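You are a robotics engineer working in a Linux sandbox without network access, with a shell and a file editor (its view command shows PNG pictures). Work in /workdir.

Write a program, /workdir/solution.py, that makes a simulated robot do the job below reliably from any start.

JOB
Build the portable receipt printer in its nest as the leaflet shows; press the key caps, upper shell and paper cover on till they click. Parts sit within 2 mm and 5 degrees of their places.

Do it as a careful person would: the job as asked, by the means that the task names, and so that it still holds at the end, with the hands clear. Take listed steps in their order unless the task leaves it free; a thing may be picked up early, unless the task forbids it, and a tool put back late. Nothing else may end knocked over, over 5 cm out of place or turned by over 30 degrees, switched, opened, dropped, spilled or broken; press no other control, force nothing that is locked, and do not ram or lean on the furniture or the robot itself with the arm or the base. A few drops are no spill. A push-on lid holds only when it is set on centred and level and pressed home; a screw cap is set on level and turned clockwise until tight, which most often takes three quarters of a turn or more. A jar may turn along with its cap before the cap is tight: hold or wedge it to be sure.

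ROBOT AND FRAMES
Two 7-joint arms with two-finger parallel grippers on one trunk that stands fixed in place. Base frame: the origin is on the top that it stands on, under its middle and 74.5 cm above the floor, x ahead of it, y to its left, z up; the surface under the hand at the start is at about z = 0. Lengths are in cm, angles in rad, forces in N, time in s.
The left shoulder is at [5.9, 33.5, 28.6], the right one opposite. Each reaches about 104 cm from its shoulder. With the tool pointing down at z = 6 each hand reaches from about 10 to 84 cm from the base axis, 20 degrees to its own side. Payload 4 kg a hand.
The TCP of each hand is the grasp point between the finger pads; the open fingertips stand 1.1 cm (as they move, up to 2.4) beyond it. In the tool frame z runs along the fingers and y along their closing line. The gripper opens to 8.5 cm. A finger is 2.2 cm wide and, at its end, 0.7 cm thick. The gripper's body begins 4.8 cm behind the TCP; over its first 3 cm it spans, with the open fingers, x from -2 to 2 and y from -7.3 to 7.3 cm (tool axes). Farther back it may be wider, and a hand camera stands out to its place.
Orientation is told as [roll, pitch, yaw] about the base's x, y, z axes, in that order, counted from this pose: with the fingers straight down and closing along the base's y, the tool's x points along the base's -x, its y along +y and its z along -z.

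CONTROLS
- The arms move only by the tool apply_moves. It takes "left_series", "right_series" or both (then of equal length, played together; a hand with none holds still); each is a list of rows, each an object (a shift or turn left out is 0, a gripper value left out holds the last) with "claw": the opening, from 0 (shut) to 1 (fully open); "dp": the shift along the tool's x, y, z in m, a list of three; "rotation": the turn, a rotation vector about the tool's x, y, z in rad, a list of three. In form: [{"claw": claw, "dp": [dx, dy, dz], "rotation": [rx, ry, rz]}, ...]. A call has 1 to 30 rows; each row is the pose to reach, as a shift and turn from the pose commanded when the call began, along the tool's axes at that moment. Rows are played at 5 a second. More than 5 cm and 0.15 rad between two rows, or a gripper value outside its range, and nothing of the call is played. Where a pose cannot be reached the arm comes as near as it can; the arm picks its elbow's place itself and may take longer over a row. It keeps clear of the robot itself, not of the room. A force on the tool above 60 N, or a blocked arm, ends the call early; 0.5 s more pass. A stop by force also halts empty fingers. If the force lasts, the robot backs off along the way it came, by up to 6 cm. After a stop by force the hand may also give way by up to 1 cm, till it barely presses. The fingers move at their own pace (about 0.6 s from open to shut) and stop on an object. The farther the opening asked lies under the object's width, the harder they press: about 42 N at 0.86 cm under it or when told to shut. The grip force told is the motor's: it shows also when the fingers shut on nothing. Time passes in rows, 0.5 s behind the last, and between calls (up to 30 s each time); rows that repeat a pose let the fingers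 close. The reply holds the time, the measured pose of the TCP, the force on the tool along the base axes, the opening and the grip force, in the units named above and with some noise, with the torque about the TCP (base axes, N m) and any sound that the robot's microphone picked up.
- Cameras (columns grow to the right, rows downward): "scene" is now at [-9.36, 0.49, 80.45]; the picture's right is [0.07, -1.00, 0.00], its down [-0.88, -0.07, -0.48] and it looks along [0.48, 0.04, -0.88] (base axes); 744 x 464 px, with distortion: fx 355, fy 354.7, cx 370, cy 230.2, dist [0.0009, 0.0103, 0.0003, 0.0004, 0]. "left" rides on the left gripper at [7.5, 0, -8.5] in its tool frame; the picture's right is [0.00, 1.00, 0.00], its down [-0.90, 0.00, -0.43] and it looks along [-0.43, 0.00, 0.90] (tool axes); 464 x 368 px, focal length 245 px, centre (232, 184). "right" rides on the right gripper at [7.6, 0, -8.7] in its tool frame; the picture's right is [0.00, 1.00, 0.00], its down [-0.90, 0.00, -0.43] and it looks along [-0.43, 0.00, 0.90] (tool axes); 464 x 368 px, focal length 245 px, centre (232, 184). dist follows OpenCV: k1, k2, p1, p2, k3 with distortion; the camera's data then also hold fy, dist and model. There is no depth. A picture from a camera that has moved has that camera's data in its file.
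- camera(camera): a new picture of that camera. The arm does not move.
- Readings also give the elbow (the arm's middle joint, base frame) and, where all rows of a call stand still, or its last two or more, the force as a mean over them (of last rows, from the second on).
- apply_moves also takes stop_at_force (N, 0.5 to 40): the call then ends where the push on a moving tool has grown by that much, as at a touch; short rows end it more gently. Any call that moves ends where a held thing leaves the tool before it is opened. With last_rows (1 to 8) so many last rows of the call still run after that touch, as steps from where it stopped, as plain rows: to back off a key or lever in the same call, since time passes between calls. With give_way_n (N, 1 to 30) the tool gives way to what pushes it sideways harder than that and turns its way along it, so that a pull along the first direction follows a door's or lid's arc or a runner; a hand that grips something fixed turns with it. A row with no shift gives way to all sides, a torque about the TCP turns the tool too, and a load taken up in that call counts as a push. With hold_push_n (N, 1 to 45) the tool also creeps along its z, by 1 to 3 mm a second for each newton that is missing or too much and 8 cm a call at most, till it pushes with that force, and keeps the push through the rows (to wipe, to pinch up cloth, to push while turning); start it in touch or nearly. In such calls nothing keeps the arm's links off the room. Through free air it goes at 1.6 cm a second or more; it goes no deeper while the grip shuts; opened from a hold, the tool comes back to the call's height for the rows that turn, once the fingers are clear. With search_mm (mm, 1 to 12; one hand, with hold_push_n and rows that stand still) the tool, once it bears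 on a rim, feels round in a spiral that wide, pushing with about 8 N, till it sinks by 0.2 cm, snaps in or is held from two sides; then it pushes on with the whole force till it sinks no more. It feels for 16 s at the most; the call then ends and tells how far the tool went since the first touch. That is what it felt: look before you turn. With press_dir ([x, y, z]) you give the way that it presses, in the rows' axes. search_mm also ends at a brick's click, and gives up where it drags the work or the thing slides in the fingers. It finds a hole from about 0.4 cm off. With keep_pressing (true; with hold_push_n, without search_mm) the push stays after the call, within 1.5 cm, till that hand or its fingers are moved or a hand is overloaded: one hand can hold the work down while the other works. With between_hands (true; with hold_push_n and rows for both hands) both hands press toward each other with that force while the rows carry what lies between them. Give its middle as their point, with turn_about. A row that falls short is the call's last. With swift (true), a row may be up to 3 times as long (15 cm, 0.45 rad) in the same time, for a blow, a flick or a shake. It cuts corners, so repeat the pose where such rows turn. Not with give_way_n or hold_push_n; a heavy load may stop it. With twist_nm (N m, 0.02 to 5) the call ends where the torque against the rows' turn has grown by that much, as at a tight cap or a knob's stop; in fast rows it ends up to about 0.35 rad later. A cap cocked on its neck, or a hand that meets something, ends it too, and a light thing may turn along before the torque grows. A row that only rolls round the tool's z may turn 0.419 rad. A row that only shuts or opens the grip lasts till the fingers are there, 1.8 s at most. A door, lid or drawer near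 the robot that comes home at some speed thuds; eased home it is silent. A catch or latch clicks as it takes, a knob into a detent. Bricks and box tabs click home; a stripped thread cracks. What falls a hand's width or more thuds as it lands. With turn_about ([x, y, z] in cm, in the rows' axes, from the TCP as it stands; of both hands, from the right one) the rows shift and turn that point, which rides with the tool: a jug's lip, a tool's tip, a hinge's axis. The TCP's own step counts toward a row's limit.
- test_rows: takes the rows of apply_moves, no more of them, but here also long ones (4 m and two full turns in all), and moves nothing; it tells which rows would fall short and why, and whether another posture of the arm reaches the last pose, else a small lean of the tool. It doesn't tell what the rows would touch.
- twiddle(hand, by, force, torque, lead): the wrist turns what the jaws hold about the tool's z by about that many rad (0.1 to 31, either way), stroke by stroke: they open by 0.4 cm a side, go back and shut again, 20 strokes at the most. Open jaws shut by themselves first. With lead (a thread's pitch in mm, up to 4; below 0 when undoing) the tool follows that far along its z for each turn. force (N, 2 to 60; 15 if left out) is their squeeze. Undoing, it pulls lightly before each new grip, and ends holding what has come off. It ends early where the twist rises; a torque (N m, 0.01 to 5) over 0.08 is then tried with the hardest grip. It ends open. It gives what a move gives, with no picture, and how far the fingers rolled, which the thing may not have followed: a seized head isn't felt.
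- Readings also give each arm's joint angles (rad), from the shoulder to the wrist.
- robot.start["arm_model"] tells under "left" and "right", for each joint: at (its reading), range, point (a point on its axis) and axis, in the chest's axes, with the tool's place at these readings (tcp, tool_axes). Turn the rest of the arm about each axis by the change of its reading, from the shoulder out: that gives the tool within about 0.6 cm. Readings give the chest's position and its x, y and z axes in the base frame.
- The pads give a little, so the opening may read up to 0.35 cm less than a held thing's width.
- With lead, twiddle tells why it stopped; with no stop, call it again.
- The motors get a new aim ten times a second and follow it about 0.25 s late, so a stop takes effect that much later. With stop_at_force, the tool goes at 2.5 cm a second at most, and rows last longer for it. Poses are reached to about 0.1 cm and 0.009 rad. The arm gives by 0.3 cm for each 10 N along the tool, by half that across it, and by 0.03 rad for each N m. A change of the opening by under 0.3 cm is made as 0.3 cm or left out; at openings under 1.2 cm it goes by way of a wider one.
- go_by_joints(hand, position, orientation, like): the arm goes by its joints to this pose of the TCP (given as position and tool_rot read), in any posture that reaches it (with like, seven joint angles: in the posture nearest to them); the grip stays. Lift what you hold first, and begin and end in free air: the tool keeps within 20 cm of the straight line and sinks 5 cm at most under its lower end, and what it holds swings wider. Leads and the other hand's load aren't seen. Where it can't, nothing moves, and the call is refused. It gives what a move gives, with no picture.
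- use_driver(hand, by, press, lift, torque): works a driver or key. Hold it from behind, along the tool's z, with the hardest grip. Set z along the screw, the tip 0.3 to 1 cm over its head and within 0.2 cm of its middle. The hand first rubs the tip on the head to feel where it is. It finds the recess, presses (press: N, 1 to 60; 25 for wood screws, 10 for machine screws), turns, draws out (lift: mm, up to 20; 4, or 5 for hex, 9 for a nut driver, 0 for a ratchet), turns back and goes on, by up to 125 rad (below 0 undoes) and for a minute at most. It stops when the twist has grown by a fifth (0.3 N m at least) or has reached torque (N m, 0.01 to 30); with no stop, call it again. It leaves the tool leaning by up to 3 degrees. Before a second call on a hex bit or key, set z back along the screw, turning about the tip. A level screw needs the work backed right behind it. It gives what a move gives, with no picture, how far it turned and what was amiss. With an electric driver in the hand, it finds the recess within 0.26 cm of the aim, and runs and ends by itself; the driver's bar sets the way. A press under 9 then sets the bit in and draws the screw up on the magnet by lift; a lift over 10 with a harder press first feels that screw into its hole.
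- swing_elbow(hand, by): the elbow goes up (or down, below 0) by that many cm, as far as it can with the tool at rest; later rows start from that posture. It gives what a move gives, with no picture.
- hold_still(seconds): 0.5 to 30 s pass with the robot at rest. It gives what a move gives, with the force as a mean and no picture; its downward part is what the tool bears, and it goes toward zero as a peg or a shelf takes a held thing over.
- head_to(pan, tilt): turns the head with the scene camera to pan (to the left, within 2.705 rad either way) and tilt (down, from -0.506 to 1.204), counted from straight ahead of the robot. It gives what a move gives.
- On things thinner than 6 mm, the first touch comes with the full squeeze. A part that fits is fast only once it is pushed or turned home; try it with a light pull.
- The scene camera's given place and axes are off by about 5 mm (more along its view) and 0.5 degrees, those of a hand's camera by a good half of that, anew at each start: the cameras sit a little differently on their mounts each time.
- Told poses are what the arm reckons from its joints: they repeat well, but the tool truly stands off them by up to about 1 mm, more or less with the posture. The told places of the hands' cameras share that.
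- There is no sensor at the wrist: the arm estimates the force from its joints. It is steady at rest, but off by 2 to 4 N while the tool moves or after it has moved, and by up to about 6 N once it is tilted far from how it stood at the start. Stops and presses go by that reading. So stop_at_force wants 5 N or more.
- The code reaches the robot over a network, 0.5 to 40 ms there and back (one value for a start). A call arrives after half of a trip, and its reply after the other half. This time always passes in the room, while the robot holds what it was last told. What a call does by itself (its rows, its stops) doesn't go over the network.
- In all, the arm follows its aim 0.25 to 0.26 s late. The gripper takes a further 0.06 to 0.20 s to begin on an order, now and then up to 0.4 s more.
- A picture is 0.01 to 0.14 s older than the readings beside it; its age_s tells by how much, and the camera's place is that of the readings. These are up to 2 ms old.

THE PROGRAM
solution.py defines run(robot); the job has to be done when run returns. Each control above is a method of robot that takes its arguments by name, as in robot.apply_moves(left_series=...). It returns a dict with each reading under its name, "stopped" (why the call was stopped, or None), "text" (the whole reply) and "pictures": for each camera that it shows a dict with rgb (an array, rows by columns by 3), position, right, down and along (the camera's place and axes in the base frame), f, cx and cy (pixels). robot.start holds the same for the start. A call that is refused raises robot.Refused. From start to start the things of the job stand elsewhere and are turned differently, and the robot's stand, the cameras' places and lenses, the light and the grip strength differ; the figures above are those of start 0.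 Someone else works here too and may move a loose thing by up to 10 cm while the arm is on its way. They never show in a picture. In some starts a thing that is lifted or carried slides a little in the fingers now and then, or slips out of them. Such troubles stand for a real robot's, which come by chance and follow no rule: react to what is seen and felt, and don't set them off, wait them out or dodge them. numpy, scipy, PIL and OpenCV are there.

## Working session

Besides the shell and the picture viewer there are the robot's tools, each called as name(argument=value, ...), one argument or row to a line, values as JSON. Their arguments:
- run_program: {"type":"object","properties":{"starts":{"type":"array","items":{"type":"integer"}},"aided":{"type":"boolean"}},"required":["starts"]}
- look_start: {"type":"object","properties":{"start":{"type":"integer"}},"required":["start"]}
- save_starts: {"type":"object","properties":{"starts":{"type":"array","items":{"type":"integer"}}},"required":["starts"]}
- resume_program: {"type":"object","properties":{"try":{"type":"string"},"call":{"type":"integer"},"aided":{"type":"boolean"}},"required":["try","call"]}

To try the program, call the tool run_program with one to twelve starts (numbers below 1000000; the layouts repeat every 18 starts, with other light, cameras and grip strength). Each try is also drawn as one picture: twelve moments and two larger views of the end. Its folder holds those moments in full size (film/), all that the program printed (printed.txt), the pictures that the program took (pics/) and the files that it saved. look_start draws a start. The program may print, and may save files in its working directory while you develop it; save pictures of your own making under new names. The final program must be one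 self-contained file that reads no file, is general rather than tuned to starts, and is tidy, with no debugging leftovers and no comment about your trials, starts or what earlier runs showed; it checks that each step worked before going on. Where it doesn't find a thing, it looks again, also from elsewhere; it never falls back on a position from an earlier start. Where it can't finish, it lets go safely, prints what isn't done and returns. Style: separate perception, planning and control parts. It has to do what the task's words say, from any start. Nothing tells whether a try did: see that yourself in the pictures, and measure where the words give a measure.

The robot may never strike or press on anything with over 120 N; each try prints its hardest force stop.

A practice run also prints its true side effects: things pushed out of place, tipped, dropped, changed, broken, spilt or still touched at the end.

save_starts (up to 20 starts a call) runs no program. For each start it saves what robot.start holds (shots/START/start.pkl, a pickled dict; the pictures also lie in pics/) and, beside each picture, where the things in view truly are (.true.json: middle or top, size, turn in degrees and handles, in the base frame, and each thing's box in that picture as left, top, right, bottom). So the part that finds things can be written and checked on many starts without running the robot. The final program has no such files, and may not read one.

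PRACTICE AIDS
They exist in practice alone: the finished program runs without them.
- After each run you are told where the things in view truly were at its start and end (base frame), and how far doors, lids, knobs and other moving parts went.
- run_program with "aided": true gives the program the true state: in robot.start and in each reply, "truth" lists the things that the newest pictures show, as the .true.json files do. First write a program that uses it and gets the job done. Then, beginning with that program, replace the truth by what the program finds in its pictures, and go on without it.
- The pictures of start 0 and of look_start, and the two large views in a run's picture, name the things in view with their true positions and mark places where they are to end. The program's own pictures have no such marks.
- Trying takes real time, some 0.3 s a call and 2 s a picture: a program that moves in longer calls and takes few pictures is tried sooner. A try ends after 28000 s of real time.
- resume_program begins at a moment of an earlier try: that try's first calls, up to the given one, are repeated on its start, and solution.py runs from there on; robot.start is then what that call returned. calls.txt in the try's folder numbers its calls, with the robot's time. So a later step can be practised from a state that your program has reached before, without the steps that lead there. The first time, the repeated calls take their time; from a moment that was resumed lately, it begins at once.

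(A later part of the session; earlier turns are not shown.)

```bash
cd /workdir && sed -n 1,290p src/c_see.py
```

```text
# ======================================================================== perception

class View:
    """A picture with its camera. `hidden` marks the pixels that the robot itself covers."""

    def __init__(self, picture, camera=None):
        self.rgb = picture["rgb"].astype(np.float32)
        self.camera = told_camera(picture) if camera is None else camera
        self.focal = np.array([picture["f"], picture.get("fy", picture["f"])], float)
        self.centre = np.array([picture["cx"], picture["cy"]], float)
        if "dist" in picture:
            matrix = np.array([[self.focal[0], 0, self.centre[0]], [0, self.focal[1], self.centre[1]], [0, 0, 1]])
            self.rgb = cv2.undistort(self.rgb, matrix, np.array(picture["dist"], float))
        self.hidden = (self.rgb.max(2) == 0).astype(np.uint8)
        self.balanced, self.known_slopes = self.rgb / 128, {}

    @property
    def eye(self):
        return self.camera[:3, 3]

    def depth(self, points):
        return (points - self.eye) @ self.camera[:3, 2]

    def project(self, points):
        local = (points - self.eye) @ self.camera[:3, :3]
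        return local[..., :2] / np.maximum(local[..., 2:], 0.1) * self.focal + self.centre

    def rays(self, pixels):
        flat = (pixels - self.centre) / self.focal
        return np.concatenate([flat, np.ones_like(flat[..., :1])], -1) @ self.camera[:3, :3].T

    def on_level(self, pixels, z):
        rays = self.rays(np.asarray(pixels, float))
        return self.eye + rays * (z - self.eye[2]) / np.minimum(rays[..., 2:], -0.05)

    def shows(self, pixels):
        return sample(1 - self.hidden, pixels, cv2.INTER_NEAREST, cv2.BORDER_CONSTANT) > 0

    def share(self, shape, pose):
        """How much of a thing is in the picture."""
        return self.shows(self.project(placed(pose, shape.middle + np.r_[CORNERS, CORNERS / 2] * shape.half))).mean()

    def paint_hull(self, mask, points):
        points = points[self.depth(points) > 1.0]
        if len(points) > 2:
            cv2.fillConvexPoly(mask, cv2.convexHull(np.round(self.project(points)).astype(np.int32)), 1)

    def outlines(self, bodies):
        """A mask of the pixels that the (shape, pose) pairs cover."""
        mask = np.zeros_like(self.hidden)
        for shape, pose in bodies:
            self.paint_hull(mask, placed(pose, shape.corners))
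        return mask

    def hide_fingers(self, tool, opening):
        for centre, half in zip(*hand_boxes(opening, whole=False)):
            self.paint_hull(self.hidden, placed(tool, centre + CORNERS * (half + 0.04)))

    def hide_spheres(self, spheres):
        around = unit(np.array(list(product((-1, 0, 1), repeat=3)), float))
        for sphere in spheres:
            self.paint_hull(self.hidden, sphere[:3] + sphere[3] * around)

    def balance(self, middle, reach):
        """Expresses the colours as multiples of the bench top's, which prevails within `reach` of `middle`."""
        logs = np.log(cv2.resize(self.rgb, None, fx=0.25, fy=0.25, interpolation=cv2.INTER_AREA) + 4)
        pixels = 4 * pixel_grid((0, 0), logs.shape[1::-1], 1) + 1.5
        near = np.linalg.norm(self.on_level(pixels, 0)[..., :2] - middle[:2], axis=-1) < reach
        near = self.shows(pixels) & (near | (near.sum() < 200))
        plain = near & (np.ptp(logs, axis=-1) < 0.4) & (logs.mean(-1) > np.percentile(logs[near].mean(-1), 90) - 0.7)
        level = np.median(logs[plain if plain.any() else near], axis=0)
        for blur in (60, 60, 25, 12, 12):
            weight = (near * likeness(tone(np.exp(logs - level)), width=0.45) ** 2)[..., None].astype(np.float32)
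            sums = cv2.GaussianBlur(np.concatenate([weight * logs, weight], -1), (0, 0), blur)
            level = (sums[..., :3] + 0.01 * level) / (sums[..., 3:] + 0.01)
        self.balanced = self.rgb / cv2.resize(np.exp(level) - 4, self.rgb.shape[1::-1])

    def slopes(self, spread):
        """For each tone and 16 directions: how clearly it rises that way within `spread` pixels, from 0 to 255."""
        if spread not in self.known_slopes:
            tones = cv2.GaussianBlur(tone(self.balanced), (0, 0), 0.7)
            du, dv = (cv2.Sobel(tones, -1, 1 - k, k) / 8 for k in (0, 1))
            size = np.hypot(du, dv) + 1e-6
            disc = cv2.getStructuringElement(cv2.MORPH_ELLIPSE, (2 * spread + 1,) * 2)
            clear = 255 * size ** 2 / (size ** 2 + 0.06)
            maps = (clear * cv2.pow(np.maximum((du * np.cos(way) + dv * np.sin(way)) / size, 0), 6)
                    for way in np.arange(16, dtype=np.float32) * PI / 8)
            self.known_slopes[spread] = np.array([cv2.dilate(m.astype(np.uint8), disc) for m in maps])
        return self.known_slopes[spread]


class BenchMap:
    """Where the bench top has been seen bare, in cells of 1 cm."""

    REACH = 95

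    def __init__(self, supports):
        cells = pixel_grid([-self.REACH] * 2, [self.REACH + 1] * 2, 1)
        self.points = np.dstack([cells, np.zeros(cells.shape[:2])])
        self.bare = np.zeros(cells.shape[:2], np.uint8)
        self.supports = supports        # points where things stand; the top is sure to reach between them

    def add(self, view):
        pixels = view.project(self.points)
        self.bare |= view.shows(pixels) & (likeness(tone(sample(view.balanced, pixels)), width=1.0) > 0.35)

    def hull(self, points):
        return cv2.convexHull(np.round(np.array(points)[:, :2] + self.REACH).astype(np.int32))

    def room(self, bodies):
        """A function of points: how far the bare top reaches round each, with the (shape, pose) pairs on it."""
        top = cv2.fillConvexPoly(np.zeros_like(self.bare), self.hull(self.supports), 1)
        free = cv2.dilate(top, np.ones((11, 11), np.uint8)) & cv2.medianBlur(self.bare, 3)
        for shape, pose in bodies:
            cv2.fillConvexPoly(free, self.hull(placed(pose, shape.corners)), 0)
        distances = cv2.distanceTransform(free, cv2.DIST_L2, 5)
        return lambda points: sample(distances, points[..., :2] + self.REACH)


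def told_camera(picture):
    camera = np.eye(4)
    camera[:3, :3] = Rotation.from_matrix(np.array([picture[k] for k in ("right", "down", "along")]).T).as_matrix()
    camera[:3, 3] = picture["position"]
    return camera


def pixel_grid(low, high, step):
    return np.stack(np.meshgrid(np.arange(low[0], high[0], step), np.arange(low[1], high[1], step)), -1).astype(float)


def sample(image, pixels, how=cv2.INTER_LINEAR, border=cv2.BORDER_REPLICATE):
    flat = np.clip(pixels, -1e4, 1e4).astype(np.float32).reshape(-1, 2)
    rows = np.concatenate([flat, np.zeros((1024 - len(flat) % 1024, 2), np.float32)]).reshape(-1, 1024, 2)
    values = cv2.remap(image, rows, None, how, borderMode=border)
    return values.reshape(-1, *image.shape[2:])[:len(flat)].reshape(pixels.shape[:-1] + image.shape[2:])


def tone(colours):
    """Brightness and two hue measures, 0 for the bench top and scaled so that 1 is a clear difference."""
    r, g, b = np.moveaxis(np.log(0.87 * np.maximum(colours, 0) + 0.13), -1, 0)
    return np.stack([(r + g + b) / 3 / 0.22, (r - g) / 0.11, ((r + g) / 2 - b) / 0.13], -1).astype(np.float32)


def likeness(seen, wanted=np.zeros(3), width=0.8):
    """Near 1 where the tones agree. The stronger a colour, the more it varies with the light."""
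    return 1 / (1 + ((seen - wanted) ** 2).sum(-1) / (2 * width ** 2 + 0.25 * (wanted ** 2).sum(-1))) ** 2


def looks_like(seen, colours, shape):
    """The likeness of tones to a thing's colours, under any sheen that its surface may have."""
    return np.max([likeness(seen, tone((colours ** 2 + sheen) ** 0.5)) for sheen in shape.sheens], axis=0)


def first_hit(centres, halves, rounds, origin, rays):
    """For each ray: the distance to the first solid that it meets, that solid, and the normal there."""
    start = (origin - centres) / halves
    step = np.where(np.abs(rays) < 1e-9, 1e-9, rays)[:, None] / halves
    near, far = (-np.sign(step) - start) / step, (np.sign(step) - start) / step
    a, b, c = (step ** 2 * rounds).sum(-1) + 1e-12, (start * step * rounds).sum(-1), (start ** 2 * rounds).sum(-1) - 1
    root = np.sqrt(np.maximum(b * b - a * c, 0))
    near = np.where(rounds, ((-b - root) / a)[..., None], near)
    far = np.where(rounds, ((-b + root) / a)[..., None], far)
    distance = np.where((near.max(-1) < far.min(-1)) & (near.max(-1) > 0), near.max(-1), np.inf)
    solid = len(centres) - 1 - np.argmin(distance[:, ::-1], 1)
    ray = np.arange(len(rays))
    distance, near = distance[ray, solid], near[ray, solid]
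    spot = start[solid] + step[ray, solid] * np.minimum(distance, 1e4)[:, None]
    return distance, solid, unit(spot * (near == near.max(-1, keepdims=True)))


def render(bodies, eye, rays):
    """The colour and the distance that each ray should show, given (shape, pose) pairs on the bench."""
    colour, distance = np.ones((len(rays), 3)), np.full(len(rays), np.inf)
    ground = eye + rays * eye[2] / np.maximum(-rays[:, 2:], 0.05)
    for shape, pose in bodies:
        if pose[2, 3] < 1.5 and not (shape.clear or shape.lean):
            outside = np.maximum(np.abs(placed(inverse(pose), ground) - shape.middle) - shape.half, 0)[:, :2]
            shadow = np.exp(-2 * np.linalg.norm(outside, axis=1) / shape.top) * shape.radius / (shape.radius + 1)
            colour *= 1 - 0.45 * shadow[:, None]
    for shape, pose in sorted(bodies, key=lambda body: body[0].clear):
        offset = placed(pose, shape.middle) - eye
        which = np.flatnonzero(np.linalg.norm(np.cross(unit(rays), offset), axis=1) < np.linalg.norm(shape.half) + 0.1)
        if not len(which):
            continue
        hit, solid, normal = first_hit(shape.centres, shape.halves, shape.round, placed(inverse(pose), eye),
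                                       rays[which] @ pose[:3, :3])
        front = hit < distance[which]
        which, paint = which[front], shape.colours[solid[front]]
        if shape.clear:
            colour[which] = paint * (0.35 + 0.65 * colour[which])
        else:
            upward = normal[front, 2] if shape.lean else normal[front] @ pose[2, :3]
            colour[which] = paint * (0.48 + 0.52 * np.maximum(upward, 0) ** 0.6)[:, None]
        distance[which] = hit[front]
    return colour, distance


def edge_pieces(shape, eye):
    """Short runs of five points along the shape's edges, seen from `eye` in its own frame, with each run's inset."""
    runs, insets = [], []
    along = np.linspace(0.1, 0.9, 5)
    length = max(0.9, shape.radius / 8)

    def line(a, b, trim, inset=0.0):
        span = np.linalg.norm(b - a) - 2 * trim
        count = max(1, round(span / length))
        for k in range(count if span > 0.15 else 0):
            runs.append(a + np.outer(trim + span * (k + along) / count, unit(b - a)))
            insets.append(inset * np.ones(3))

    for solid in (s for s in shape.solids if s.traced):
        centre, half, axes = np.array(solid.centre), np.array(solid.half), np.eye(3)
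        if solid.axis < 0:
            for k, side, end in product((0, 1), (-1, 1), (1, -1) if half[2] > 0.1 else (1,)):
                out, up = side * axes[1 - k], end * axes[2]
                middle = centre + (out + up) * half
                normal = unit(np.cross(axes[k], middle - eye))
                normal *= np.sign(normal @ (out + up))
                outline = min(normal @ out, normal @ up) > 0
                if outline or solid.fillet < 0.15:
                    inset = solid.fillet * (normal @ (out + up) - 1) * normal if outline else 0.0
                    line(middle - axes[k] * half, middle + axes[k] * half, min(0.55, 0.12 * half[k] + solid.fillet), inset)
        else:
            axis, (a, b) = axes[solid.axis], np.delete(axes, solid.axis, 0)
            radius, count = half @ a, 12 if half @ a > 0.5 else 6
            for end, k in product((1, -1) if half @ axis > 0.1 else (1,), range(count)):
                angle = (k + along) * 2 * PI / count
                runs.append(centre + end * axis * half + radius * (np.outer(np.cos(angle), a) + np.outer(np.sin(angle), b)))
                insets.append(np.zeros(3))
            sight = eye - centre - axis * ((eye - centre) @ axis)
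            sine = min(1.0, radius / np.linalg.norm(sight))
            for side in (-1, 1):
                middle = centre + radius * (sine * unit(sight) + side * np.sqrt(1 - sine ** 2) * np.cross(axis, unit(sight)))
                line(middle - axis * half, middle + axis * half, 0.2)
    return np.array(runs), np.array(insets)


def visible_edges(view, shape, pose, others):
    """The edge pieces that the camera should see: their points, their normals in the picture, the colours on both sides."""
    runs, insets = edge_pieces(shape, placed(inverse(pose), view.eye))
    points = placed(pose, runs)
    pixels = view.project(points)
    normals = unit(np.gradient(pixels, axis=1)) @ [[0, 1], [-1, 0]]
    probes = pixels[:, 2, None] + normals[:, 2, None] * np.array([-0.6, 0.6])[:, None]
    colour, distance = render([(shape, pose), *others], view.eye, view.rays(probes.reshape(-1, 2)))
    keep = np.linalg.norm(colour[1::2] - colour[::2], axis=1) > 0.2
    keep &= distance.reshape(-1, 2).min(1) > 0.975 * view.depth(points[:, 2])
    return placed(pose, runs - insets[:, None])[keep], normals[keep], colour.reshape(-1, 2, 3)[keep]


# ---- rough search: compare the colours and edges that a thing should show with the picture

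class Likeness:
    """Compares a picture with how a thing would look at poses near a guess."""

    def __init__(self, view, shape, guess):
        self.view, self.shape = view, shape
        self.pixel = max(view.depth(placed(guess, shape.middle)) / view.focal[0], 0.03)
        self.blur = max(0.3, shape.radius / 30 / self.pixel)
        self.tones = tone(cv2.GaussianBlur(view.balanced, (0, 0), self.blur))

    def colour_scores(self, pose, shifts=np.zeros((1, 3))):
        """For each shift of the pose: near 1 where the picture has the thing's colours, and they end where they should."""
        view, shape = self.view, self.shape
        half = shape.half + np.clip(0.22 * shape.radius, 0.55, 2.0) * np.array([1, 1, 0.3])
        corners = view.project(placed(pose, shape.middle + CORNERS * half)).clip(-500, 1200)
        low, high = corners.min(0), corners.max(0) + 1
        step = np.sqrt(np.prod(high - low) / 450)
        grid = pixel_grid(low, high, step)
        rays = view.rays(grid.reshape(-1, 2))
        around = first_hit(shape.middle[None], half[None], np.zeros((1, 3), bool), placed(inverse(pose), view.eye),
                           rays @ pose[:3, :3])[0]
        colours, distance = render([(shape, pose)], view.eye, rays)
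        colours = cv2.GaussianBlur(colours.reshape(*grid.shape[:2], 3), (0, 0), np.hypot(self.blur, 0.7) / step).reshape(-1, 3)
        near = np.isfinite(around)
        colours, on = colours[near], np.isfinite(distance)[near]
        if on.sum() < 5 or on.all():
            return np.zeros(len(shifts))
        pixels = view.project(view.eye + rays[near] * np.where(on, distance[near], around[near])[:, None] + shifts[:, None])
        seen, shown, tones = sample(self.tones, pixels), view.shows(pixels), tone(colours)
        gain = (looks_like(seen[:, on], colours[on], shape) - likeness(seen[:, on])) * shown[:, on]
        inside = gain.sum(1) / np.maximum(shown[:, on].sum(1), 0.7 * on.sum()) / (1.05 - likeness(tones[on]).mean())
        spill = likeness(seen[:, ~on], np.median(tones[on], 0)) - likeness(seen[:, ~on], tones[~on])
        return np.maximum(inside, 0) * np.where(shown[:, ~on], 0.55 - 0.55 * spill, 0.6).mean(1)

    def edge_scores(self, pose, shifts, slopes):
        """For each shift of the pose: the share of the thing's edges at which the picture changes the right way."""
        points, normals, colours = visible_edges(self.view, self.shape, pose, ())
        rise = tone(colours[:, 1]) - tone(colours[:, 0])
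```

```bash
cd /workdir && sed -n 291,540p src/c_see.py
```

```text
        channel = np.abs(rise * [1, 0.8, 0.8]).argmax(1)
        uphill = normals[:, 2] * np.sign(np.take_along_axis(rise, channel[:, None], 1))
        way = np.round(np.arctan2(uphill[:, 1], uphill[:, 0]) * 8 / PI).astype(int) % 16
        pixels = self.view.project(points[:, 2] + shifts[:, None])
        u, v = np.moveaxis(np.round(pixels).clip(0, np.array(slopes.shape[2:0:-1]) - 1).astype(int), -1, 0)
        shown = self.view.shows(pixels)
        return (slopes[way, v, u, channel] * shown).sum(1) / 255 / (np.maximum(shown.sum(1), 0.7 * len(way)) + 1)

    def best(self, guess, reach, step, yaws):
        """For each of the turns: the best score within reach of the guess, and its pose."""
        offsets = np.arange(-np.ceil(reach / step), np.ceil(reach / step) + 1) * step
        shifts = np.array([(x, y, 0) for x in offsets for y in offsets])
        slopes, finds = self.view.slopes(int(0.7 * step / self.pixel + 0.5)), []
        for yaw in yaws:
            pose = self.shape.lying(*guess[:2, 3], heading(guess) + yaw, guess[2, 3])
            scores = np.sqrt(self.colour_scores(pose, shifts)) * self.edge_scores(pose, shifts, slopes)
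            finds.append((float(scores.max()), shifted(pose, shifts[scores.argmax()])))
        return finds


def matches(view, shape, guess, reach, swing, count=1):
    """The poses near the guess (within `reach` and `swing`) that look most like the picture, with their scores."""
    compare = Likeness(view, shape, guess)
    step, turn = max(reach / 6, shape.radius / 9), PI / 12
    swing = min(swing, PI / shape.fold) if shape.fold else 0.0
    yaws = np.arange(-round(swing / turn), round(swing / turn) + (swing < PI / max(shape.fold, 1))) * turn
    rough = compare.best(guess, reach, step, yaws)
    peaks = [find for k, find in enumerate(rough) if find[0] >= max(rough[k - 1][0], rough[(k + 1) % len(rough)][0])]
    finer = np.array([0, -0.5, 0.5, -0.25, 0.25])[:5 if swing else 1] * turn
    finds = [max(compare.best(pose, step, step / 3, finer), key=first) for _, pose in sorted(peaks, key=first)[::-1][:count]]
    return sorted(finds, key=first, reverse=True)


def main_colours(shape):
    """The colours that make up most of the thing as seen from above, and their mean."""
    targets = pixel_grid(-shape.half, shape.half, shape.radius / 15).reshape(-1, 2)
    colours, distance = render([(shape, shape.lying(0, 0, 0))], np.array([0, 0, 100.0]), np.c_[targets / 100, -np.ones(len(targets))])
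    colours = colours[np.isfinite(distance)]
    kinds, counts = np.unique(colours.round(1), axis=0, return_counts=True)
    return [colours.mean(0), *kinds[counts > 0.15 * len(colours)]]


def likely_places(view, shape, middle, reach, taken, count):
    """Points of the bench, within reach of the middle, around which the picture has the thing's colours."""
    scale, span = max(0.22, shape.radius / 10), reach + 2 * shape.radius
    flat = pixel_grid(middle - span, middle + span, scale)
    points = np.dstack([flat, np.full(flat.shape[:2], shape.rests[0] + shape.middle[2])])
    pixels = view.project(points)
    seen = sample(tone(view.balanced), pixels)
    alike = np.max([looks_like(seen, colour, shape) for colour in main_colours(shape)], axis=0)
    gain = (np.maximum(alike - likeness(seen), 0) * view.shows(pixels) * (1 - 0.7 * sample(taken, pixels))).astype(np.float32)
    blur = 0.42 * shape.radius / scale
    blobs = cv2.GaussianBlur(gain, (0, 0), blur) - cv2.GaussianBlur(gain, (0, 0), 2.2 * blur)
    # A blob curves both ways; the ridge that a long edge makes does not.
    uu, vv, uv = (cv2.Sobel(blobs, -1, *orders, ksize=5) for orders in ((2, 0), (0, 2), (1, 1)))
    blobs *= np.clip(6 * (uu * vv - uv ** 2) / ((uu + vv) ** 2 + 1e-9), 0, 1) * (np.linalg.norm(flat - middle[:2], axis=-1) < reach)
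    peaks = (blobs == cv2.dilate(blobs, np.ones((9, 9), np.uint8))) & (blobs > 0.015)
    return points[peaks][np.argsort(-blobs[peaks])][:count]


def search(view, shape, middle, reach, others=(), count=3):
    """Looks for a thing within reach of a point; gives (score, pose) pairs, the best first."""
    taken, finds = view.outlines(others), []
    for point in likely_places(view, shape, middle, reach, taken, count):
        doubt = 0.5 * sample(taken, view.project(point[None]))[0]
        found = matches(view, shape, shape.lying(*point[:2], 0), 0.3 * shape.radius + 0.6, PI, 3 if shape.fold == 1 else 2)
        finds += [(score * (1 - doubt), pose) for score, pose in found]
        if shape.radius > 3 and max(finds, key=first)[0] > 0.45:
            break
    return sorted(finds, key=first, reverse=True)


# ---- fine fit: move the model till its edges lie on those in the picture

class Edges:
    """How strongly the picture shows each visible edge piece of some things, at offsets from where it should be."""

    def __init__(self, view, bodies, others, span):
        pieces = [visible_edges(view, *body, [*bodies[:k], *bodies[k + 1:], *others]) for k, body in enumerate(bodies)]
        points, normals, colours = map(np.concatenate, zip(*pieces))
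        keep = view.shows(view.project(points)[:, :, None] + normals[:, :, None] * np.array([-2.5, 2.5])[:, None]).all((1, 2))
        points, normals = points[keep], normals[keep]
        self.points, self.count = points[:, 2], len(points)
        self.offsets = np.arange(-span, span + 0.01, 0.25)
        across_edge = np.arange(-span - 1, span + 1.01, 0.25)
        profiles = sample(view.balanced, view.project(points)[:, :, None] + normals[:, :, None] * across_edge[:, None],
                          cv2.INTER_CUBIC).mean(1)
        self.response = np.einsum("nkc,nc->nk", profiles[:, 8:] - profiles[:, :-8], unit(colours[keep, 1] - colours[keep, 0]))
        # Pixels across the edge for each cm that the piece moves.
        self.slopes = np.stack([((view.project(self.points + 1e-3 * axis) - view.project(self.points)) * normals[:, 2]).sum(1)
                                for axis in np.eye(3)], 1) / 1e-3

    def jacobian(self, frame):
        """Pixels across each edge for a twist of the thing along the axes of `frame`."""
        return np.c_[self.slopes @ frame[:3, :3], np.cross(self.points - frame[:3, 3], self.slopes) @ frame[:3, :3]]

    def support(self, moves):
        """The mean edge strength for each row of offsets."""
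        index = np.clip(np.round((moves - self.offsets[0]) * 4).astype(int), 0, len(self.offsets) - 1)
        strength = self.response / np.maximum(self.response.max(1, keepdims=True), 0.12)
        return np.maximum(strength, -0.2)[np.arange(self.count), index].mean(-1)

    def peaks(self):
        """The offset of the edge nearest to each piece, and whether there is one."""
        r = self.response
        tops = (r[:, 1:-1] >= r[:, :-2]) & (r[:, 1:-1] > r[:, 2:])
        merit = tops * r[:, 1:-1] * np.exp(-0.5 * (self.offsets[1:-1] / (0.6 * self.offsets[-1])) ** 2)
        n, k = np.arange(self.count), merit.argmax(1) + 1
        bend = np.minimum(r[n, k - 1] - 2 * r[n, k] + r[n, k + 1], -1e-6)
        return self.offsets[k] + 0.125 * np.clip((r[n, k - 1] - r[n, k + 1]) / bend, -1, 1), merit.max(1) > 0.04


def robust_step(jacobian, offsets, so_far, sigma):
    """The change that moves the edges by their offsets, ignoring strays, with a prior on the whole change."""
    step = np.zeros(len(sigma))
    for scale in (2.0, 1.2, 0.8, 0.6, 0.5, 0.5):
        weight = 1 / (1 + ((offsets - jacobian @ step) / scale) ** 2) ** 2 / 0.4 ** 2
        step = np.linalg.solve(jacobian.T @ (jacobian * weight[:, None]) + np.diag(sigma ** -2.0),
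                               jacobian.T @ (weight * offsets) - so_far / sigma ** 2)
    return step


Fit = namedtuple("Fit", "pose quality count")
ON_BENCH = np.array([0.4, 0.4, 0.02, 0.002, 0.002, 0.05])


def fit(view, shape, guess, others=(), sigma=ON_BENCH, frame=None, riders=()):
    """Fits the edges of a thing and of the riders that move with it.

    `sigma` tells how far it may be off along the axes of `frame`, or else along level axes at its middle.
    """
    frame = pose_at(*placed(guess, shape.middle)) if frame is None else frame
    sigma = sigma * [1, 1, 1, 1, 1, max(1, 3 / shape.radius) if shape.fold else 1e-3]

    def moved(twist):
        return [(body, twisted(frame, twist) @ inverse(frame) @ pose) for body, pose in [(shape, guess), *riders]]

    edges = Edges(view, moved(np.zeros(6)), others, 12)
    if edges.count < 4:
        return Fit(guess, 0.0, edges.count)
    jacobian = edges.jacobian(frame)
    _, sizes, directions = np.linalg.svd(jacobian * sigma / np.sqrt(edges.count), full_matrices=False)
    grids = [np.linspace(-1.6, 1.6, 2 * int(min(10, 3.2 * size)) + 1) * (3.2 * size >= 1) for size in sizes[:3]]
    trials = np.array(list(product(*grids))) @ directions[:3]
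    twist = sigma * trials[np.argmax(edges.support(trials * sigma @ jacobian.T) - 0.01 * (trials ** 2).sum(1))]
    for span in (3, 2, 2, 2):
        edges = Edges(view, moved(twist), others, span)
        if edges.count < 4:
            return Fit(guess, 0.0, edges.count)
        offsets, found = edges.peaks()
        jacobian = edges.jacobian(twisted(frame, twist))
        step = robust_step(jacobian[found], offsets[found], twist, sigma)
        twist = twist + step
    agree = found & (np.abs(offsets - jacobian @ step) < 0.8)
    return Fit(moved(twist)[0][1], agree.sum() / (edges.count + 4), edges.count)


def offset(shape, a, b):
    """How far a thing's middle moves, and how far it turns, between two poses."""
    return np.linalg.norm(placed(a, shape.middle) - placed(b, shape.middle)), np.linalg.norm(twist_between(a, b)[3:])


def best_fit(view, shape, finds, others=(), sigma=ON_BENCH):
    """Fits the likeliest of the rough finds, at each height that the thing may lie at, and keeps the best."""
    fits = [Fit(np.eye(4), 0.0, 0)]
    for score, pose in [find for find in finds if find[0] > 0.6 * finds[0][0]][:4]:
        top = placed(pose, [0, 0, shape.top])
        for rest in shape.rests if pose[2, 3] in shape.rests else [pose[2, 3]]:
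            found = fit(view, shape, shifted(pose, (view.eye - top) / (view.eye - top)[2] * (rest - pose[2, 3])), others, sigma)
            score = Likeness(view, shape, found.pose).colour_scores(found.pose)[0]
            fits.append(found._replace(quality=found.quality * min(1.0, 0.6 + score) * (score > 0.05)))
    return max(fits, key=lambda found: found.quality)


def calibrate(views, shape, guess, swing, others):
    """How a hand camera truly sits (a twist from its told pose) and where the thing lies, from several views of it."""
    sigma = np.array([0.4, 0.4, 0.4, 0.01, 0.01, 0.01, 2.0, 2.0, 1e-3, 1e-4, 1e-4, 0.2])
    told = [view.camera for view in views]
    loose = np.array([0.35, 0.35, 0.35, 0.008, 0.008, 0.03])
    guess = best_fit(views[0], shape, matches(views[0], shape, guess, 2.5, swing, 3), others, loose).pose
    guess = shape.lying(*guess[:2, 3], heading(guess), min(shape.rests, key=lambda rest: abs(rest - guess[2, 3])))
    seen = [best_fit(view, shape, matches(view, shape, guess, 1.5, 0.2), others, loose).pose for view in views]
    state = np.zeros(12)
    for spell in range(4):
        rows, offsets, count = [], [], 0
        pose = twisted(guess, state[6:])
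        for view, camera, own in zip(views, told, seen):
            view.camera = twisted(camera, state[:6])
            edges = Edges(view, [(shape, pose if spell else own)], others, 2.5)
            offset, found = edges.peaks()
            if not spell:
                offset = offset + edges.jacobian(pose) @ twist_between(pose, own)
            rows.append(np.c_[-edges.jacobian(view.camera), edges.jacobian(pose)][found])
            offsets.append(offset[found])
            count += edges.count
        rows, offsets = np.concatenate(rows), np.concatenate(offsets)
        if spell:
            step = robust_step(rows, offsets, state, sigma)
        else:
            step = np.linalg.solve(rows.T @ rows + np.diag(sigma ** -2.0), rows.T @ offsets)
        state = state + step
    return state[:6], Fit(twisted(guess, state[6:]), np.sum(np.abs(offsets - rows @ step) < 0.8) / (count + 2), count)


# ---- the whole bench, from the head camera

SEARCH_ORDER = ("nest", "leaflet", "yellow bin", "black bin", "upper shell", "lower shell", "board", "battery", "roll",
                "printer module", "cradle", "cover", "red cap", "green cap", "display", "jack")


def facing(views, nest):
    """The nest's pose, turned round if the pictures show its yellow label at the other end."""
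    strips = np.array([[[(x, y + dy, 0.82) for dy in (-0.3, 0, 0.3)] for x in (-1.2, 0, 1.2)] for y in (-8.19, 8.19, -5, 5)])
    votes = 0.0
    for view in views:
        pixels = view.project(placed(nest, strips))
        yellow = np.median(tone(sample(view.balanced, pixels))[..., 2].max(2), axis=1)
        votes += (np.clip(yellow[:2] - yellow[2:].max() - 1.2, -1, 2) * view.shows(pixels[:2]).all((1, 2))) @ [1, -1]
    return nest if votes >= 0 else nest @ pose_at(yaw=PI)


def leaflet_pose(view, nest):
    """The leaflet leans on the wall behind the nest. It is hardly brighter than the wall, so only its edges count."""
    shape = SHAPES["leaflet"]
    guess = nest @ shape.lying(0, 21.5, 0)
    shifts = np.array([nest[:3, :2] @ offset for offset in pixel_grid((-15, -4), (15.1, 4.1), 0.5).reshape(-1, 2)])
    scores = Likeness(view, shape, guess).edge_scores(guess, shifts, view.slopes(2))
    return shifted(guess, shifts[np.argmax(scores - 0.003 * np.linalg.norm(shifts, axis=1))])


def sightings(view, name, things):
    """The places where the head camera's picture may show a thing, the likeliest first, as (score, pose) pairs."""
    shape = SHAPES[name]
    others = [(SHAPES[n], pose) for n, pose in things.items() if n not in (name, "board rest")]
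    if name == "nest":
        rough = search(view, shape, np.zeros(3), 80, others, 4)
    elif name == "leaflet":
        return [(1.0, leaflet_pose(view, things["nest"]))]
    else:
        rough = search(view, shape, things["nest"][:3, 3], 70 if name in TALL else 52, others, 3 if shape.radius > 3 else 8)
    finds = []
    for score, pose in rough:
        if score > 0.12 and all(np.linalg.norm(pose[:3, 3] - other[:3, 3]) > shape.radius for _, other in finds):
            finds.append((score, pose))
    if finds and shape.radius > 5:
        pose = fit(view, shape, finds[0][1], others, 2 * ON_BENCH).pose
        finds[0] = finds[0][0], facing([view], pose) if name == "nest" else pose
    return finds
```

```bash
cd /workdir && cat src/d_plan.py
```

```text
# ======================================================================== planning

UPPER_ARM, FOREARM, WRIST_TO_TCP = 42.1, 31.5, 31.0
CRUISE = 6.6            # the fingers and what they hold travel at least this high
POLAR_SCALE = np.array([40.0, 1.0, 1.0, 12.0, 30.0, 30.0])      # how far the hand moves with each part of a polar pose

# How a part is taken: the tool's pose in the part's frame, the opening to come with, where the tool takes it
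# and where it puts it. `goal` is the part's pose there; `final` tells whether that is its seat.
Plan = namedtuple("Plan", "cost side grip hold opening pick goal final")
# A part in the hand, with its pose in the tool frame.
Load = namedtuple("Load", "name pose grip")


def box_gap(boxes, pose, shape, place):
    """The least gap between boxes that stand at `pose` and a thing at `place`."""
    centres, halves = boxes
    relative = inverse(pose) @ place
    turn = relative[:3, :3] if shape.fold else np.eye(3)
    offsets = placed(relative, shape.centres)[None] - centres[:, None]
    own = np.abs(offsets) - halves[:, None] - (shape.halves @ np.abs(turn).T)[None]
    other = np.abs(offsets @ turn) - shape.halves[None] - (halves @ np.abs(turn))[:, None]
    return np.maximum(own.max(-1), other.max(-1)).min()


def thing_gap(name, pose, other, place):
    return box_gap((SHAPES[name].centres, SHAPES[name].halves), pose, SHAPES[other], place)


def sphere_gaps(spheres, shape, place):
    """For each set of spheres (rows of x, y, z, radius), the least gap to the box round a thing."""
    outside = np.abs(placed(inverse(place), spheres[..., :3]) - shape.middle) - shape.half
    return (np.linalg.norm(np.maximum(outside, 0), axis=-1) - spheres[..., 3]).min(-1)


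def mutual_gaps(spheres, others):
    distances = cdist(spheres[..., :3].reshape(-1, 3), others[:, :3]) - others[:, 3]
    return (distances.min(1).reshape(spheres.shape[:-1]) - spheres[..., 3]).min(-1)


def beads(a, b, radius, count):
    """Spheres along the line from a to b."""
    centres = np.moveaxis(np.linspace(np.asarray(a, float), np.asarray(b, float), count), 0, -2)
    return np.concatenate([centres, np.full(centres.shape[:-1] + (1,), radius)], -1)


TRUNK = np.concatenate([beads((-10, 0, 1), (0, 0, 2.5), 4.8, 3), beads((-9, 0, 8.5), (4.8, 0, 9.5), 3.0, 7),
                        beads((-1.5, 0, 12), (-15, 0, 62), 2.3, 20)])


def hand_spheres(opening, load=None):
    """Spheres round the hand, in the tool frame, and round its load."""
    w = opening / 2
    spheres = [(-1, 0, -11, 4.6), (0, 0, -17, 4.6), (0, 0, -24, 4.4), (7.4, 0, -10.5, 3.8)]
    for s in (-1, 1):
        spheres += [(0, s * (w + 0.5), 0.8, 1.6), (0, s * (w + 1.3), -2.4, 2.5), (0, s * (3.6 + 0.22 * w), -6.6, 3.1),
                    (6.3, s * 2.2, -15.4, 3.4)]
    if load:
        shape = SHAPES[load.name]
        radius = max(shape.half[2], 0.4 * shape.half[:2].max())
        for corner in CORNERS[::2]:
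            spheres.append((*placed(load.pose, shape.middle + corner * np.maximum(shape.half - 0.7 * radius, 0)), radius))
    return np.array(spheres, float)


OPEN_HAND = hand_spheres(FULL_OPENING)


class Limb:
    """An arm's geometry with its elbow up.

    A polar pose holds the wrist's bearing and distance from the arm's foot, the TCP's height, the tool's yaw
    from that bearing (its winding, which can't pass through 0 or a full turn), and its pitch and roll.
    """

    def __init__(self, start, side):
        points = np.array(start["arm_model"][side]["point"]) @ np.array(start["chest axes"]) + start["chest position"]
        self.shoulder = np.r_[points[0, :2], points[1, 2]]
        self.column = np.concatenate([beads(self.shoulder * [1, 1, 0], self.shoulder, 4.8, 9), [[*self.shoulder, 6.0]]])

    def polar(self, tool):
        x, y, _ = tool[:3, 3] - WRIST_TO_TCP * tool[:3, 2] - self.shoulder
        roll, pitch, yaw = Rotation.from_matrix((tool @ FINGERS_DOWN)[:3, :3]).as_euler("xyz")
        return np.array([np.arctan2(y, x), np.hypot(x, y), tool[2, 3], (yaw - np.arctan2(y, x)) % (2 * PI), pitch, roll])

    def tools(self, polar):
        bearing, distance, height, winding, pitch, roll = np.atleast_2d(polar).T
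        tools = np.tile(np.eye(4), (len(bearing), 1, 1))
        tools[:, :3, :3] = Rotation.from_euler("xyz", np.c_[roll, pitch, bearing + winding]).as_matrix() @ FINGERS_DOWN[:3, :3]
        wrist = self.shoulder[:2] + distance[:, None] * np.c_[np.cos(bearing), np.sin(bearing)]
        tools[:, :3, 3] = np.c_[wrist + WRIST_TO_TCP * tools[:, :2, 2], height]
        return tools

    def spans(self, tools):
        return tools[..., :3, 3] - WRIST_TO_TCP * tools[..., :3, 2] - self.shoulder

    def slack(self, tools):
        """How far the wrist is from the nearest and the farthest that it can be from the shoulder."""
        length = np.linalg.norm(self.spans(tools), axis=-1)
        return np.minimum(length - 24.6, 72.3 - length)

    def elbows(self, tools):
        span = self.spans(tools)
        length = np.linalg.norm(span, axis=-1, keepdims=True)
        along = np.minimum((UPPER_ARM ** 2 - FOREARM ** 2 + length ** 2) / (2 * length), UPPER_ARM)
        upward = unit([0, 0, 1] - unit(span) * unit(span)[..., 2:])
        return self.shoulder + unit(span) * along + upward * np.sqrt(UPPER_ARM ** 2 - along ** 2)

    def lean(self, tools):
        """How far the elbow is ahead of the shoulder. With the upper arm upright, the joints may wind up."""
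        return ((self.elbows(tools) - self.shoulder)[..., :2] * unit(self.spans(tools)[..., :2])).sum(-1)

    def spheres(self, tools, hand, elbow=None):
        """Spheres round the hand and the moving links, for each of the tool's poses."""
        span, elbow = self.spans(tools), self.elbows(tools) if elbow is None else elbow
        centres = np.einsum("...ij,kj->...ki", tools[..., :3, :3], hand[:, :3]) + tools[..., None, :3, 3]
        radii = np.broadcast_to(hand[:, 3:], centres.shape[:-1] + (1,))
        return np.concatenate([np.concatenate([centres, radii], -1), beads(self.shoulder + span, elbow, 5.0, 7),
                               beads(elbow, 0.85 * self.shoulder + 0.15 * np.asarray(elbow), 5.6, 7)], -2)

    def rows(self, corners):
        """Tool poses along the polar corners, each within a row's length of the one before."""
        dense = np.concatenate([np.linspace(a, b, 120) for a, b in zip(corners, corners[1:])])
        tools = self.tools(dense)
        shifts = np.linalg.norm(np.diff(tools[:, :3, 3], axis=0), axis=1)
        turns = Rotation.from_matrix(tools[:-1, :3, :3].transpose(0, 2, 1) @ tools[1:, :3, :3]).magnitude()
        way = np.r_[0, np.cumsum(np.maximum(shifts / 4.6, turns / 0.135) + 1e-9)]
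        marks = np.linspace(0, way[-1], int(way[-1]) + 2)[1:]
        return self.tools(np.stack([np.interp(marks, way, column) for column in dense.T], 1))


class Planner:
    """Chooses grips, places and ways that are clear of the things on the bench and of the robot."""

    def __init__(self, start, things):
        self.things = things
        self.limbs = {side: Limb(start, side) for side in SIDES}
        self.bench = BenchMap([limb.shoulder for limb in self.limbs.values()])
        self.dice = np.random.default_rng(0)

    # ---- clearance

    def room(self, skip=None):
        return self.bench.room([(SHAPES[name], pose) for name, pose in self.things.items() if name != skip])

    def toll(self, load):
        """A function of the tool's poses: the cost of having a load there. It is safest over the bare bench."""
        shape, room = SHAPES[load.name], self.room()

        def toll(tools):
            below = (tools @ load.pose @ [*shape.middle, 1]) * [1, 1, 0, 0]
            gaps = [room(below), sphere_gaps(below[:, None], SHAPES["nest"], self.things["nest"])]
            return [1, 3] @ np.maximum(1 - np.array(gaps) / (0.8 * shape.radius + 1), 0)
        return toll

    def top_near(self, point, reach):
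        """The height of the tallest of the low things within reach of a point."""
        return max(placed(pose, SHAPES[name].corners)[:, 2].max() for name, pose in self.things.items()
                   if name not in TALL and np.linalg.norm(pose[:2, 3] - point[:2]) < reach + SHAPES[name].radius)

    def room_gaps(self, spheres):
        gaps = np.full(spheres.shape[:-2], 50.0)
        for name in set(TALL) & set(self.things):
            gaps = np.minimum(gaps, sphere_gaps(spheres, SHAPES[name], self.things[name]))
        return np.minimum(gaps, self.wall_gaps(spheres))

    def wall_gaps(self, spheres):
        if "leaflet" not in self.things:
            return np.full(spheres.shape[:-2], 50.0)
        leaflet = self.things["leaflet"]
        return sphere_gaps(spheres, WALL, pose_at(*leaflet[:2, 3], yaw=heading(leaflet)))

    def body_gaps(self, side, spheres, other_arm=None):
        body = [TRUNK, self.limbs[other_side(side)].column] + ([] if other_arm is None else [other_arm])
        return np.minimum(mutual_gaps(spheres, np.concatenate(body)), mutual_gaps(spheres[..., :-14, :], self.limbs[side].column))

    def bench_gap(self, boxes, pose, skip, reach=16.0):
        """The least gap between boxes at `pose` and the things on the bench, but for the one to skip."""
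        gaps = [box_gap(boxes, pose, SHAPES[name], place) for name, place in self.things.items() if name != skip
                and np.linalg.norm((placed(place, SHAPES[name].middle) - pose[:3, 3])[:2]) < reach + SHAPES[name].radius]
        return min(gaps, default=10.0)

    def strain(self, side, tool):
        """What it costs an arm to work at this pose and above it; infinite where it can't."""
        limb = self.limbs[side]
        tools = np.array([tool, raised(tool, CRUISE)])
        slack = limb.slack(tools).min()
        bearing, _, _, winding, _, _ = limb.polar(tool)
        if slack < 0 or abs(bearing) > 2.9:
            return np.inf
        spheres = limb.spheres(tools, OPEN_HAND)
        body, wall = self.body_gaps(side, spheres).min(), self.wall_gaps(spheres).min()
        if body < 0 or wall < 0.5:
            return np.inf
        return (shortfall(slack, 3, 1.5) + shortfall(body, 4, 3) + shortfall(wall, 10, 2)
                + shortfall(PI - abs(winding - PI), 0.45, 4) + 0.008 * np.linalg.norm(limb.spans(tool)))

    # ---- grips

    def holds(self, name, tilts, seating):
        """The part's grips, each with its cost and the tool's pose in the part's frame."""
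        shape = SHAPES[name]
        for (rank, grip), flip, tilt in product(enumerate(shape.grips), (0, PI)[:1 + (shape.fold == 1)], tilts):
            corner = 1.1 * abs(np.sin(tilt))
            clear_below = not seating and grip.width > 2 * shape.half[int(grip.direction > 0)] - 0.4
            height = max(grip.tip, corner + 0.1 - shape.rests[0]) if clear_below else grip.tip + corner
            tip = pose_at(grip.x, grip.y, height, grip.direction - PI / 2 + flip, tilt)
            cost = 0.5 * rank + 5 * abs(tilt) + (grip.risk if seating else 0.0)
            if np.isfinite(cost):
                yield cost, grip, tip @ FINGERS_DOWN @ pose_at(z=-fingertip(grip.width))

    def stands(self, name, pose, side, grip, hold, spares, least=0.2):
        """Where the tool can hold a part that lies at `pose`: (cost, the part's pose, opening), the cheapest first."""
        found = []
        for turn in SHAPES[name].turns:
            tool = pose @ turn @ hold
            if placed(tool, [(x, 0, fingertip(grip.width)) for x in (-1.1, 1.1)])[:, 2].min() < 0.04:
                continue
            strain = self.strain(side, tool)
            for spare in spares if np.isfinite(strain) else ():
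                opening = min(grip.width + spare, FULL_OPENING)
                gap = self.bench_gap(hand_boxes(opening), tool, name)
                if gap > least:
                    found.append((strain + shortfall(gap, 0.9, 2.5) + 0.6 * (spares[0] - spare), pose @ turn, opening))
        return sorted(found, key=first)

    def seat_of(self, name):
        seat = SHAPES[name].seat
        return self.things[seat.host] @ seat.pose

    def seatings(self, name):
        """For each hold with which a hand can seat the part: the plans that lack only the pick. Upright holds if possible."""
        found = []
        for tilts in ((0.0,), (0.2, -0.2, 0.35, -0.35)):
            for side, (cost, grip, hold) in product(SIDES, self.holds(name, tilts, True)):
                puts = self.stands(name, raised(self.seat_of(name), grip.release), side, grip, hold, (0.5,), -0.1)
                found += [[Plan(cost + put[0], side, grip, hold, None, None, put[1], True) for put in puts[:8]]] if puts else []
            if any(plans[0].cost < 5 for plans in found):
                break
        return found

    def picks(self, name, pose, side, grip, hold):
        """Where the tool can take a part. Inside the printer the fingers have little room."""
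        found = self.stands(name, pose, side, grip, hold, (1.8, 1.0))
        if not found and np.linalg.norm(pose[:2, 3] - self.things["nest"][:2, 3]) < 7:
            return self.stands(name, pose, side, grip, hold, (0.6,), -0.2)
        return found

    def swing(self, side, tool, other_tool):
        return abs(self.limbs[side].polar(tool)[3] - self.limbs[side].polar(other_tool)[3])

    def direct(self, name, pose, seatings):
        """Plans that take the part from `pose` straight to its seat."""
        plans = []
        for puts in seatings:
            side, grip, hold = puts[0][1:4]
            for (cost, part, opening), put in product(self.picks(name, pose, side, grip, hold)[:12], puts):
                cost += put.cost + 0.15 * self.swing(side, part @ hold, put.goal @ hold)
                plans.append(put._replace(cost=cost, opening=opening, pick=part @ hold))
        return plans

    def free_spots(self, name):
        """Places on the bare bench with room for the part and the fingers, the nearest to the nest first."""
        nest, radius = self.things["nest"][:3, 3], SHAPES[name].radius
        points = np.c_[pixel_grid((-42, -42), (43, 43), 3).reshape(-1, 2) + nest[:2], np.zeros(29 ** 2)]
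        spheres = np.c_[points, np.full(len(points), radius)][:, None]
        gaps = np.min([self.room(name)(points) - radius, self.room_gaps(spheres + [0, 0, 0, 6]),
                       mutual_gaps(spheres, np.concatenate([TRUNK, *(limb.column for limb in self.limbs.values())])) - 5], axis=0)
        nearest = np.min([np.linalg.norm(points - limb.shoulder * [1, 1, 0], axis=1) for limb in self.limbs.values()], axis=0)
        spots = []
        for k in np.argsort(shortfall(gaps, 5, 60) + np.linalg.norm(points - nest, axis=1) + 20 * (nearest < 27)):
            if gaps[k] > 1.2 and all(np.linalg.norm(points[k] - spot) > 6 for spot in spots):
                spots.append(points[k])
        return spots[:10]

    def stops(self, name, seatings):
        """Poses for a part on the bench, each with its cost. Given seatings, it must be able to go on to its seat."""
        shape = SHAPES[name]
        for rank, spot in enumerate(self.free_spots(name)):
            for yaw in np.arange(0, 2 * PI / shape.fold, PI / 4) if shape.fold else [0.0]:
                pose = shape.lying(*spot[:2], yaw, 0.0)
                onward = min((plan.cost for plan in self.direct(name, pose, seatings)), default=np.inf) if seatings else 0.0
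                if np.isfinite(onward):
                    yield onward + 0.2 * rank, pose

    def via_bench(self, name, picks, seatings=()):
        """Completes plans that end with the part in the hand: it is set down at a handy place. The cheapest first."""
        plans = []
        for onward, stop in self.stops(name, seatings) if picks else ():
            for plan in picks:
                for put_cost, goal, _ in self.stands(name, stop, plan.side, plan.grip, plan.hold, (1.0,))[:2]:
                    swing = self.swing(plan.side, plan.pick, goal @ plan.hold)
                    plans.append(plan._replace(cost=plan.cost + put_cost + onward + 0.15 * swing, goal=goal))
            if len(plans) > 24 * len(picks):
                break
        return sorted(plans, key=first)

    def staged(self, name, seatings):
        """Plans that take the part by any grip, if need be with the tool tilted, and set it down at a handier place."""
        picks = [Plan(cost + stand[0], side, grip, hold, stand[2], stand[1] @ hold, None, False)
                 for side, (cost, grip, hold) in product(SIDES, self.holds(name, (0.0, 0.25, -0.25, 0.5, -0.5), False))
                 for stand in self.picks(name, self.things[name], side, grip, hold)[:4]]
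        return self.via_bench(name, sorted(picks, key=first)[:8], seatings)

    def neighbours(self, name, loose):
        """The loose parts with their gaps to this one or to its seat, the closest first."""
        gaps = [(min(thing_gap(name, pose, other, self.things[other]) for pose in (self.things[name], self.seat_of(name))), other)
                for other in loose if other != name]
        return sorted(gaps)

    # ---- viewpoints

    def viewpoints(self, side, point, height, winding):
        """Tool poses from which the hand's camera sees a point of the bench, with their costs; best near `winding`."""
        found = []
        for yaw, offset in product(np.arange(12) * PI / 6, (0.0, -6.0, 4.0, -10.0)):
            tool = pose_at(*point[:2], height, yaw) @ FINGERS_DOWN @ pose_at(x=offset)
            limb = self.limbs[side]
            room = self.room_gaps(limb.spheres(tool, OPEN_HAND))
            cost = (self.strain(side, tool) + shortfall(room, 6, 6) + shortfall(limb.lean(tool), 9, 4)
                    + 0.25 * abs(offset) + abs(limb.polar(tool)[3] - winding))
            if np.isfinite(cost) and room > 1.5:
                found.append((cost, tool))
        return sorted(found, key=first)

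    def porches(self, side, load, now, over):
        """Tool poses beside the nest from which a load goes the last bit to its seat, which lies under `over`."""
        toll, limb, found = self.toll(load), self.limbs[side], []
        for angle, distance in product(np.arange(8) * PI / 4, (6, 8, 10, 12)):
            tool = shifted(over, pose_at(yaw=heading(over) + angle)[:3, 0] * distance)
            room = self.room_gaps(limb.spheres(tool, hand_spheres(load.grip.width, load)))
            cost = (self.strain(side, raised(tool, -3)) + shortfall(room, 6, 6) + 2 * toll(tool[None])[0]
                    + 0.3 * distance + 0.08 * np.linalg.norm((tool - now)[:2, 3]))
            if np.isfinite(cost) and room > 1.5:
                found.append((cost, tool))
        return [tool for _, tool in sorted(found, key=first)[:9:3]] + [over]

    def sweep(self, point):
        """Points all over the work area; first those that are near the given one or have not been seen bare."""
        points = np.c_[pixel_grid((-45, -45), (46, 46), 15).reshape(-1, 2), np.zeros(49)]
        points = placed(self.things["nest"], points[np.linalg.norm(points, axis=1) < 51])
        points = points[self.room_gaps(np.c_[points, np.ones(len(points))][:, None]) > 2]
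        return points[np.argsort(np.linalg.norm(points - point, axis=1) + 5 * self.room()(points))]

    # ---- ways

    def detours(self, limb, ends, floor, load, count=400):
        """Polar poses to go by between two ends, those that make the cheapest way first."""
        between = ends[0] + self.dice.random((count, 1)) * (ends[1] - ends[0])
        anywhere = between.copy()
        anywhere[:, :4] = self.dice.uniform([ends[:, 0].min() - 0.4, 22, floor, 0.6],
                                            [ends[:, 0].max() + 0.4, 62, floor + 25, 2 * PI - 0.6], (count, 4))
        points = np.choose(self.dice.choice(4, (count, 6), p=[0.2, 0.2, 0.2, 0.4]), [*ends, between, anywhere])
        points[0] = ends.mean(0)
        costs = polar_distance(points, ends[:, None])
        if load:
            legs = np.linspace(ends[:, None], points, 12)
            costs *= 1 + self.toll(load)(limb.tools(legs.reshape(-1, 6))).reshape(12, 2, count).mean(0)
            costs += points[:, 2] - floor
        return points[np.argsort(costs.sum(0))]

    def ways(self, side, start, goal, opening, load, floor, other_arm):
        """Clear ways between two polar poses, as tool poses, with the TCP above `floor` between them; roomy ones first."""
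        limb, hand, ends = self.limbs[side], hand_spheres(opening, load), np.array([start, goal])
        ends[:, 2] = np.maximum(ends[:, 2], floor)

        def margins(tools):
            spheres = limb.spheres(tools, hand)
            return np.array([limb.slack(tools), limb.lean(tools), self.body_gaps(side, spheres, other_arm),
                             self.room_gaps(spheres)])

        anchors = limb.tools([start, goal, *ends])
        tightest = margins(anchors)[:, None] - 0.3

        def clear(polar, wanted):
            """Near its ends, a way may be as tight as they are."""
            tools = limb.tools(polar)
            allowed = (tightest + 0.08 * cdist(tools[:, :2, 3], anchors[:, :2, 3])).min(-1)
            return (margins(tools) >= np.minimum(allowed, np.c_[wanted])).all(0)

        def joins(a, b, wanted):
            return clear(np.linspace(a, b, int(polar_distance(a, b) / 2.5) + 2), wanted).all()

        for wanted in ([0, 7, 3.0, 2.5], [0, 1, 1.5, 1.8]):
            trees, points = [[[end]] for end in ends], self.detours(limb, ends, floor, load)
            for point in points[clear(points, wanted)][:120]:
                routes = []
                for tree in trees:
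                    nearest = sorted(tree[1:], key=lambda route: polar_distance(route[-1], point))[:2]
                    for route in islice((route for route in [tree[0], *nearest] if joins(route[-1], point, wanted)), 1):
                        tree.append([*route, point])
                        routes.append(route)
                if len(routes) == 2:
                    yield limb.rows([start, *routes[0], point, *routes[1][::-1], goal])

    def parking(self, side, now, busy):
        """Polar poses for an idle arm that are clear of the room and of the `busy` spheres, the handiest first."""
        limb = self.limbs[side]
        bearings = np.arange(-0.6, 2.8, 0.3) * np.sign(limb.shoulder[1])
        polar = np.array([(bearing, distance, height, np.clip(now[3], 1.0, 2 * PI - 1.0), 0, 0)
                          for bearing, (distance, height) in product(bearings, ((32, 13), (25, 10.5), (40, 24)))])
        spheres = limb.spheres(limb.tools(polar), OPEN_HAND)
        gaps = np.minimum(self.room_gaps(spheres) - 2, self.body_gaps(side, spheres))
        costs = shortfall(mutual_gaps(spheres, busy), 16, 20) + shortfall(gaps, 8, 8) + 0.7 * np.abs(polar[:, 0] - now[0])
        return [polar[k] for k in np.argsort(costs) if gaps[k] > 2]


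def polar_distance(a, b):
    return np.linalg.norm((a - b) * POLAR_SCALE, axis=-1)


def other_side(side):
    return SIDES[1 - SIDES.index(side)]


def shortfall(value, wanted, weight):
    """A cost that grows from 0 to `weight` as the value falls from what is wanted to 0."""
    return weight * np.maximum(1 - value / wanted, 0) ** 2
```

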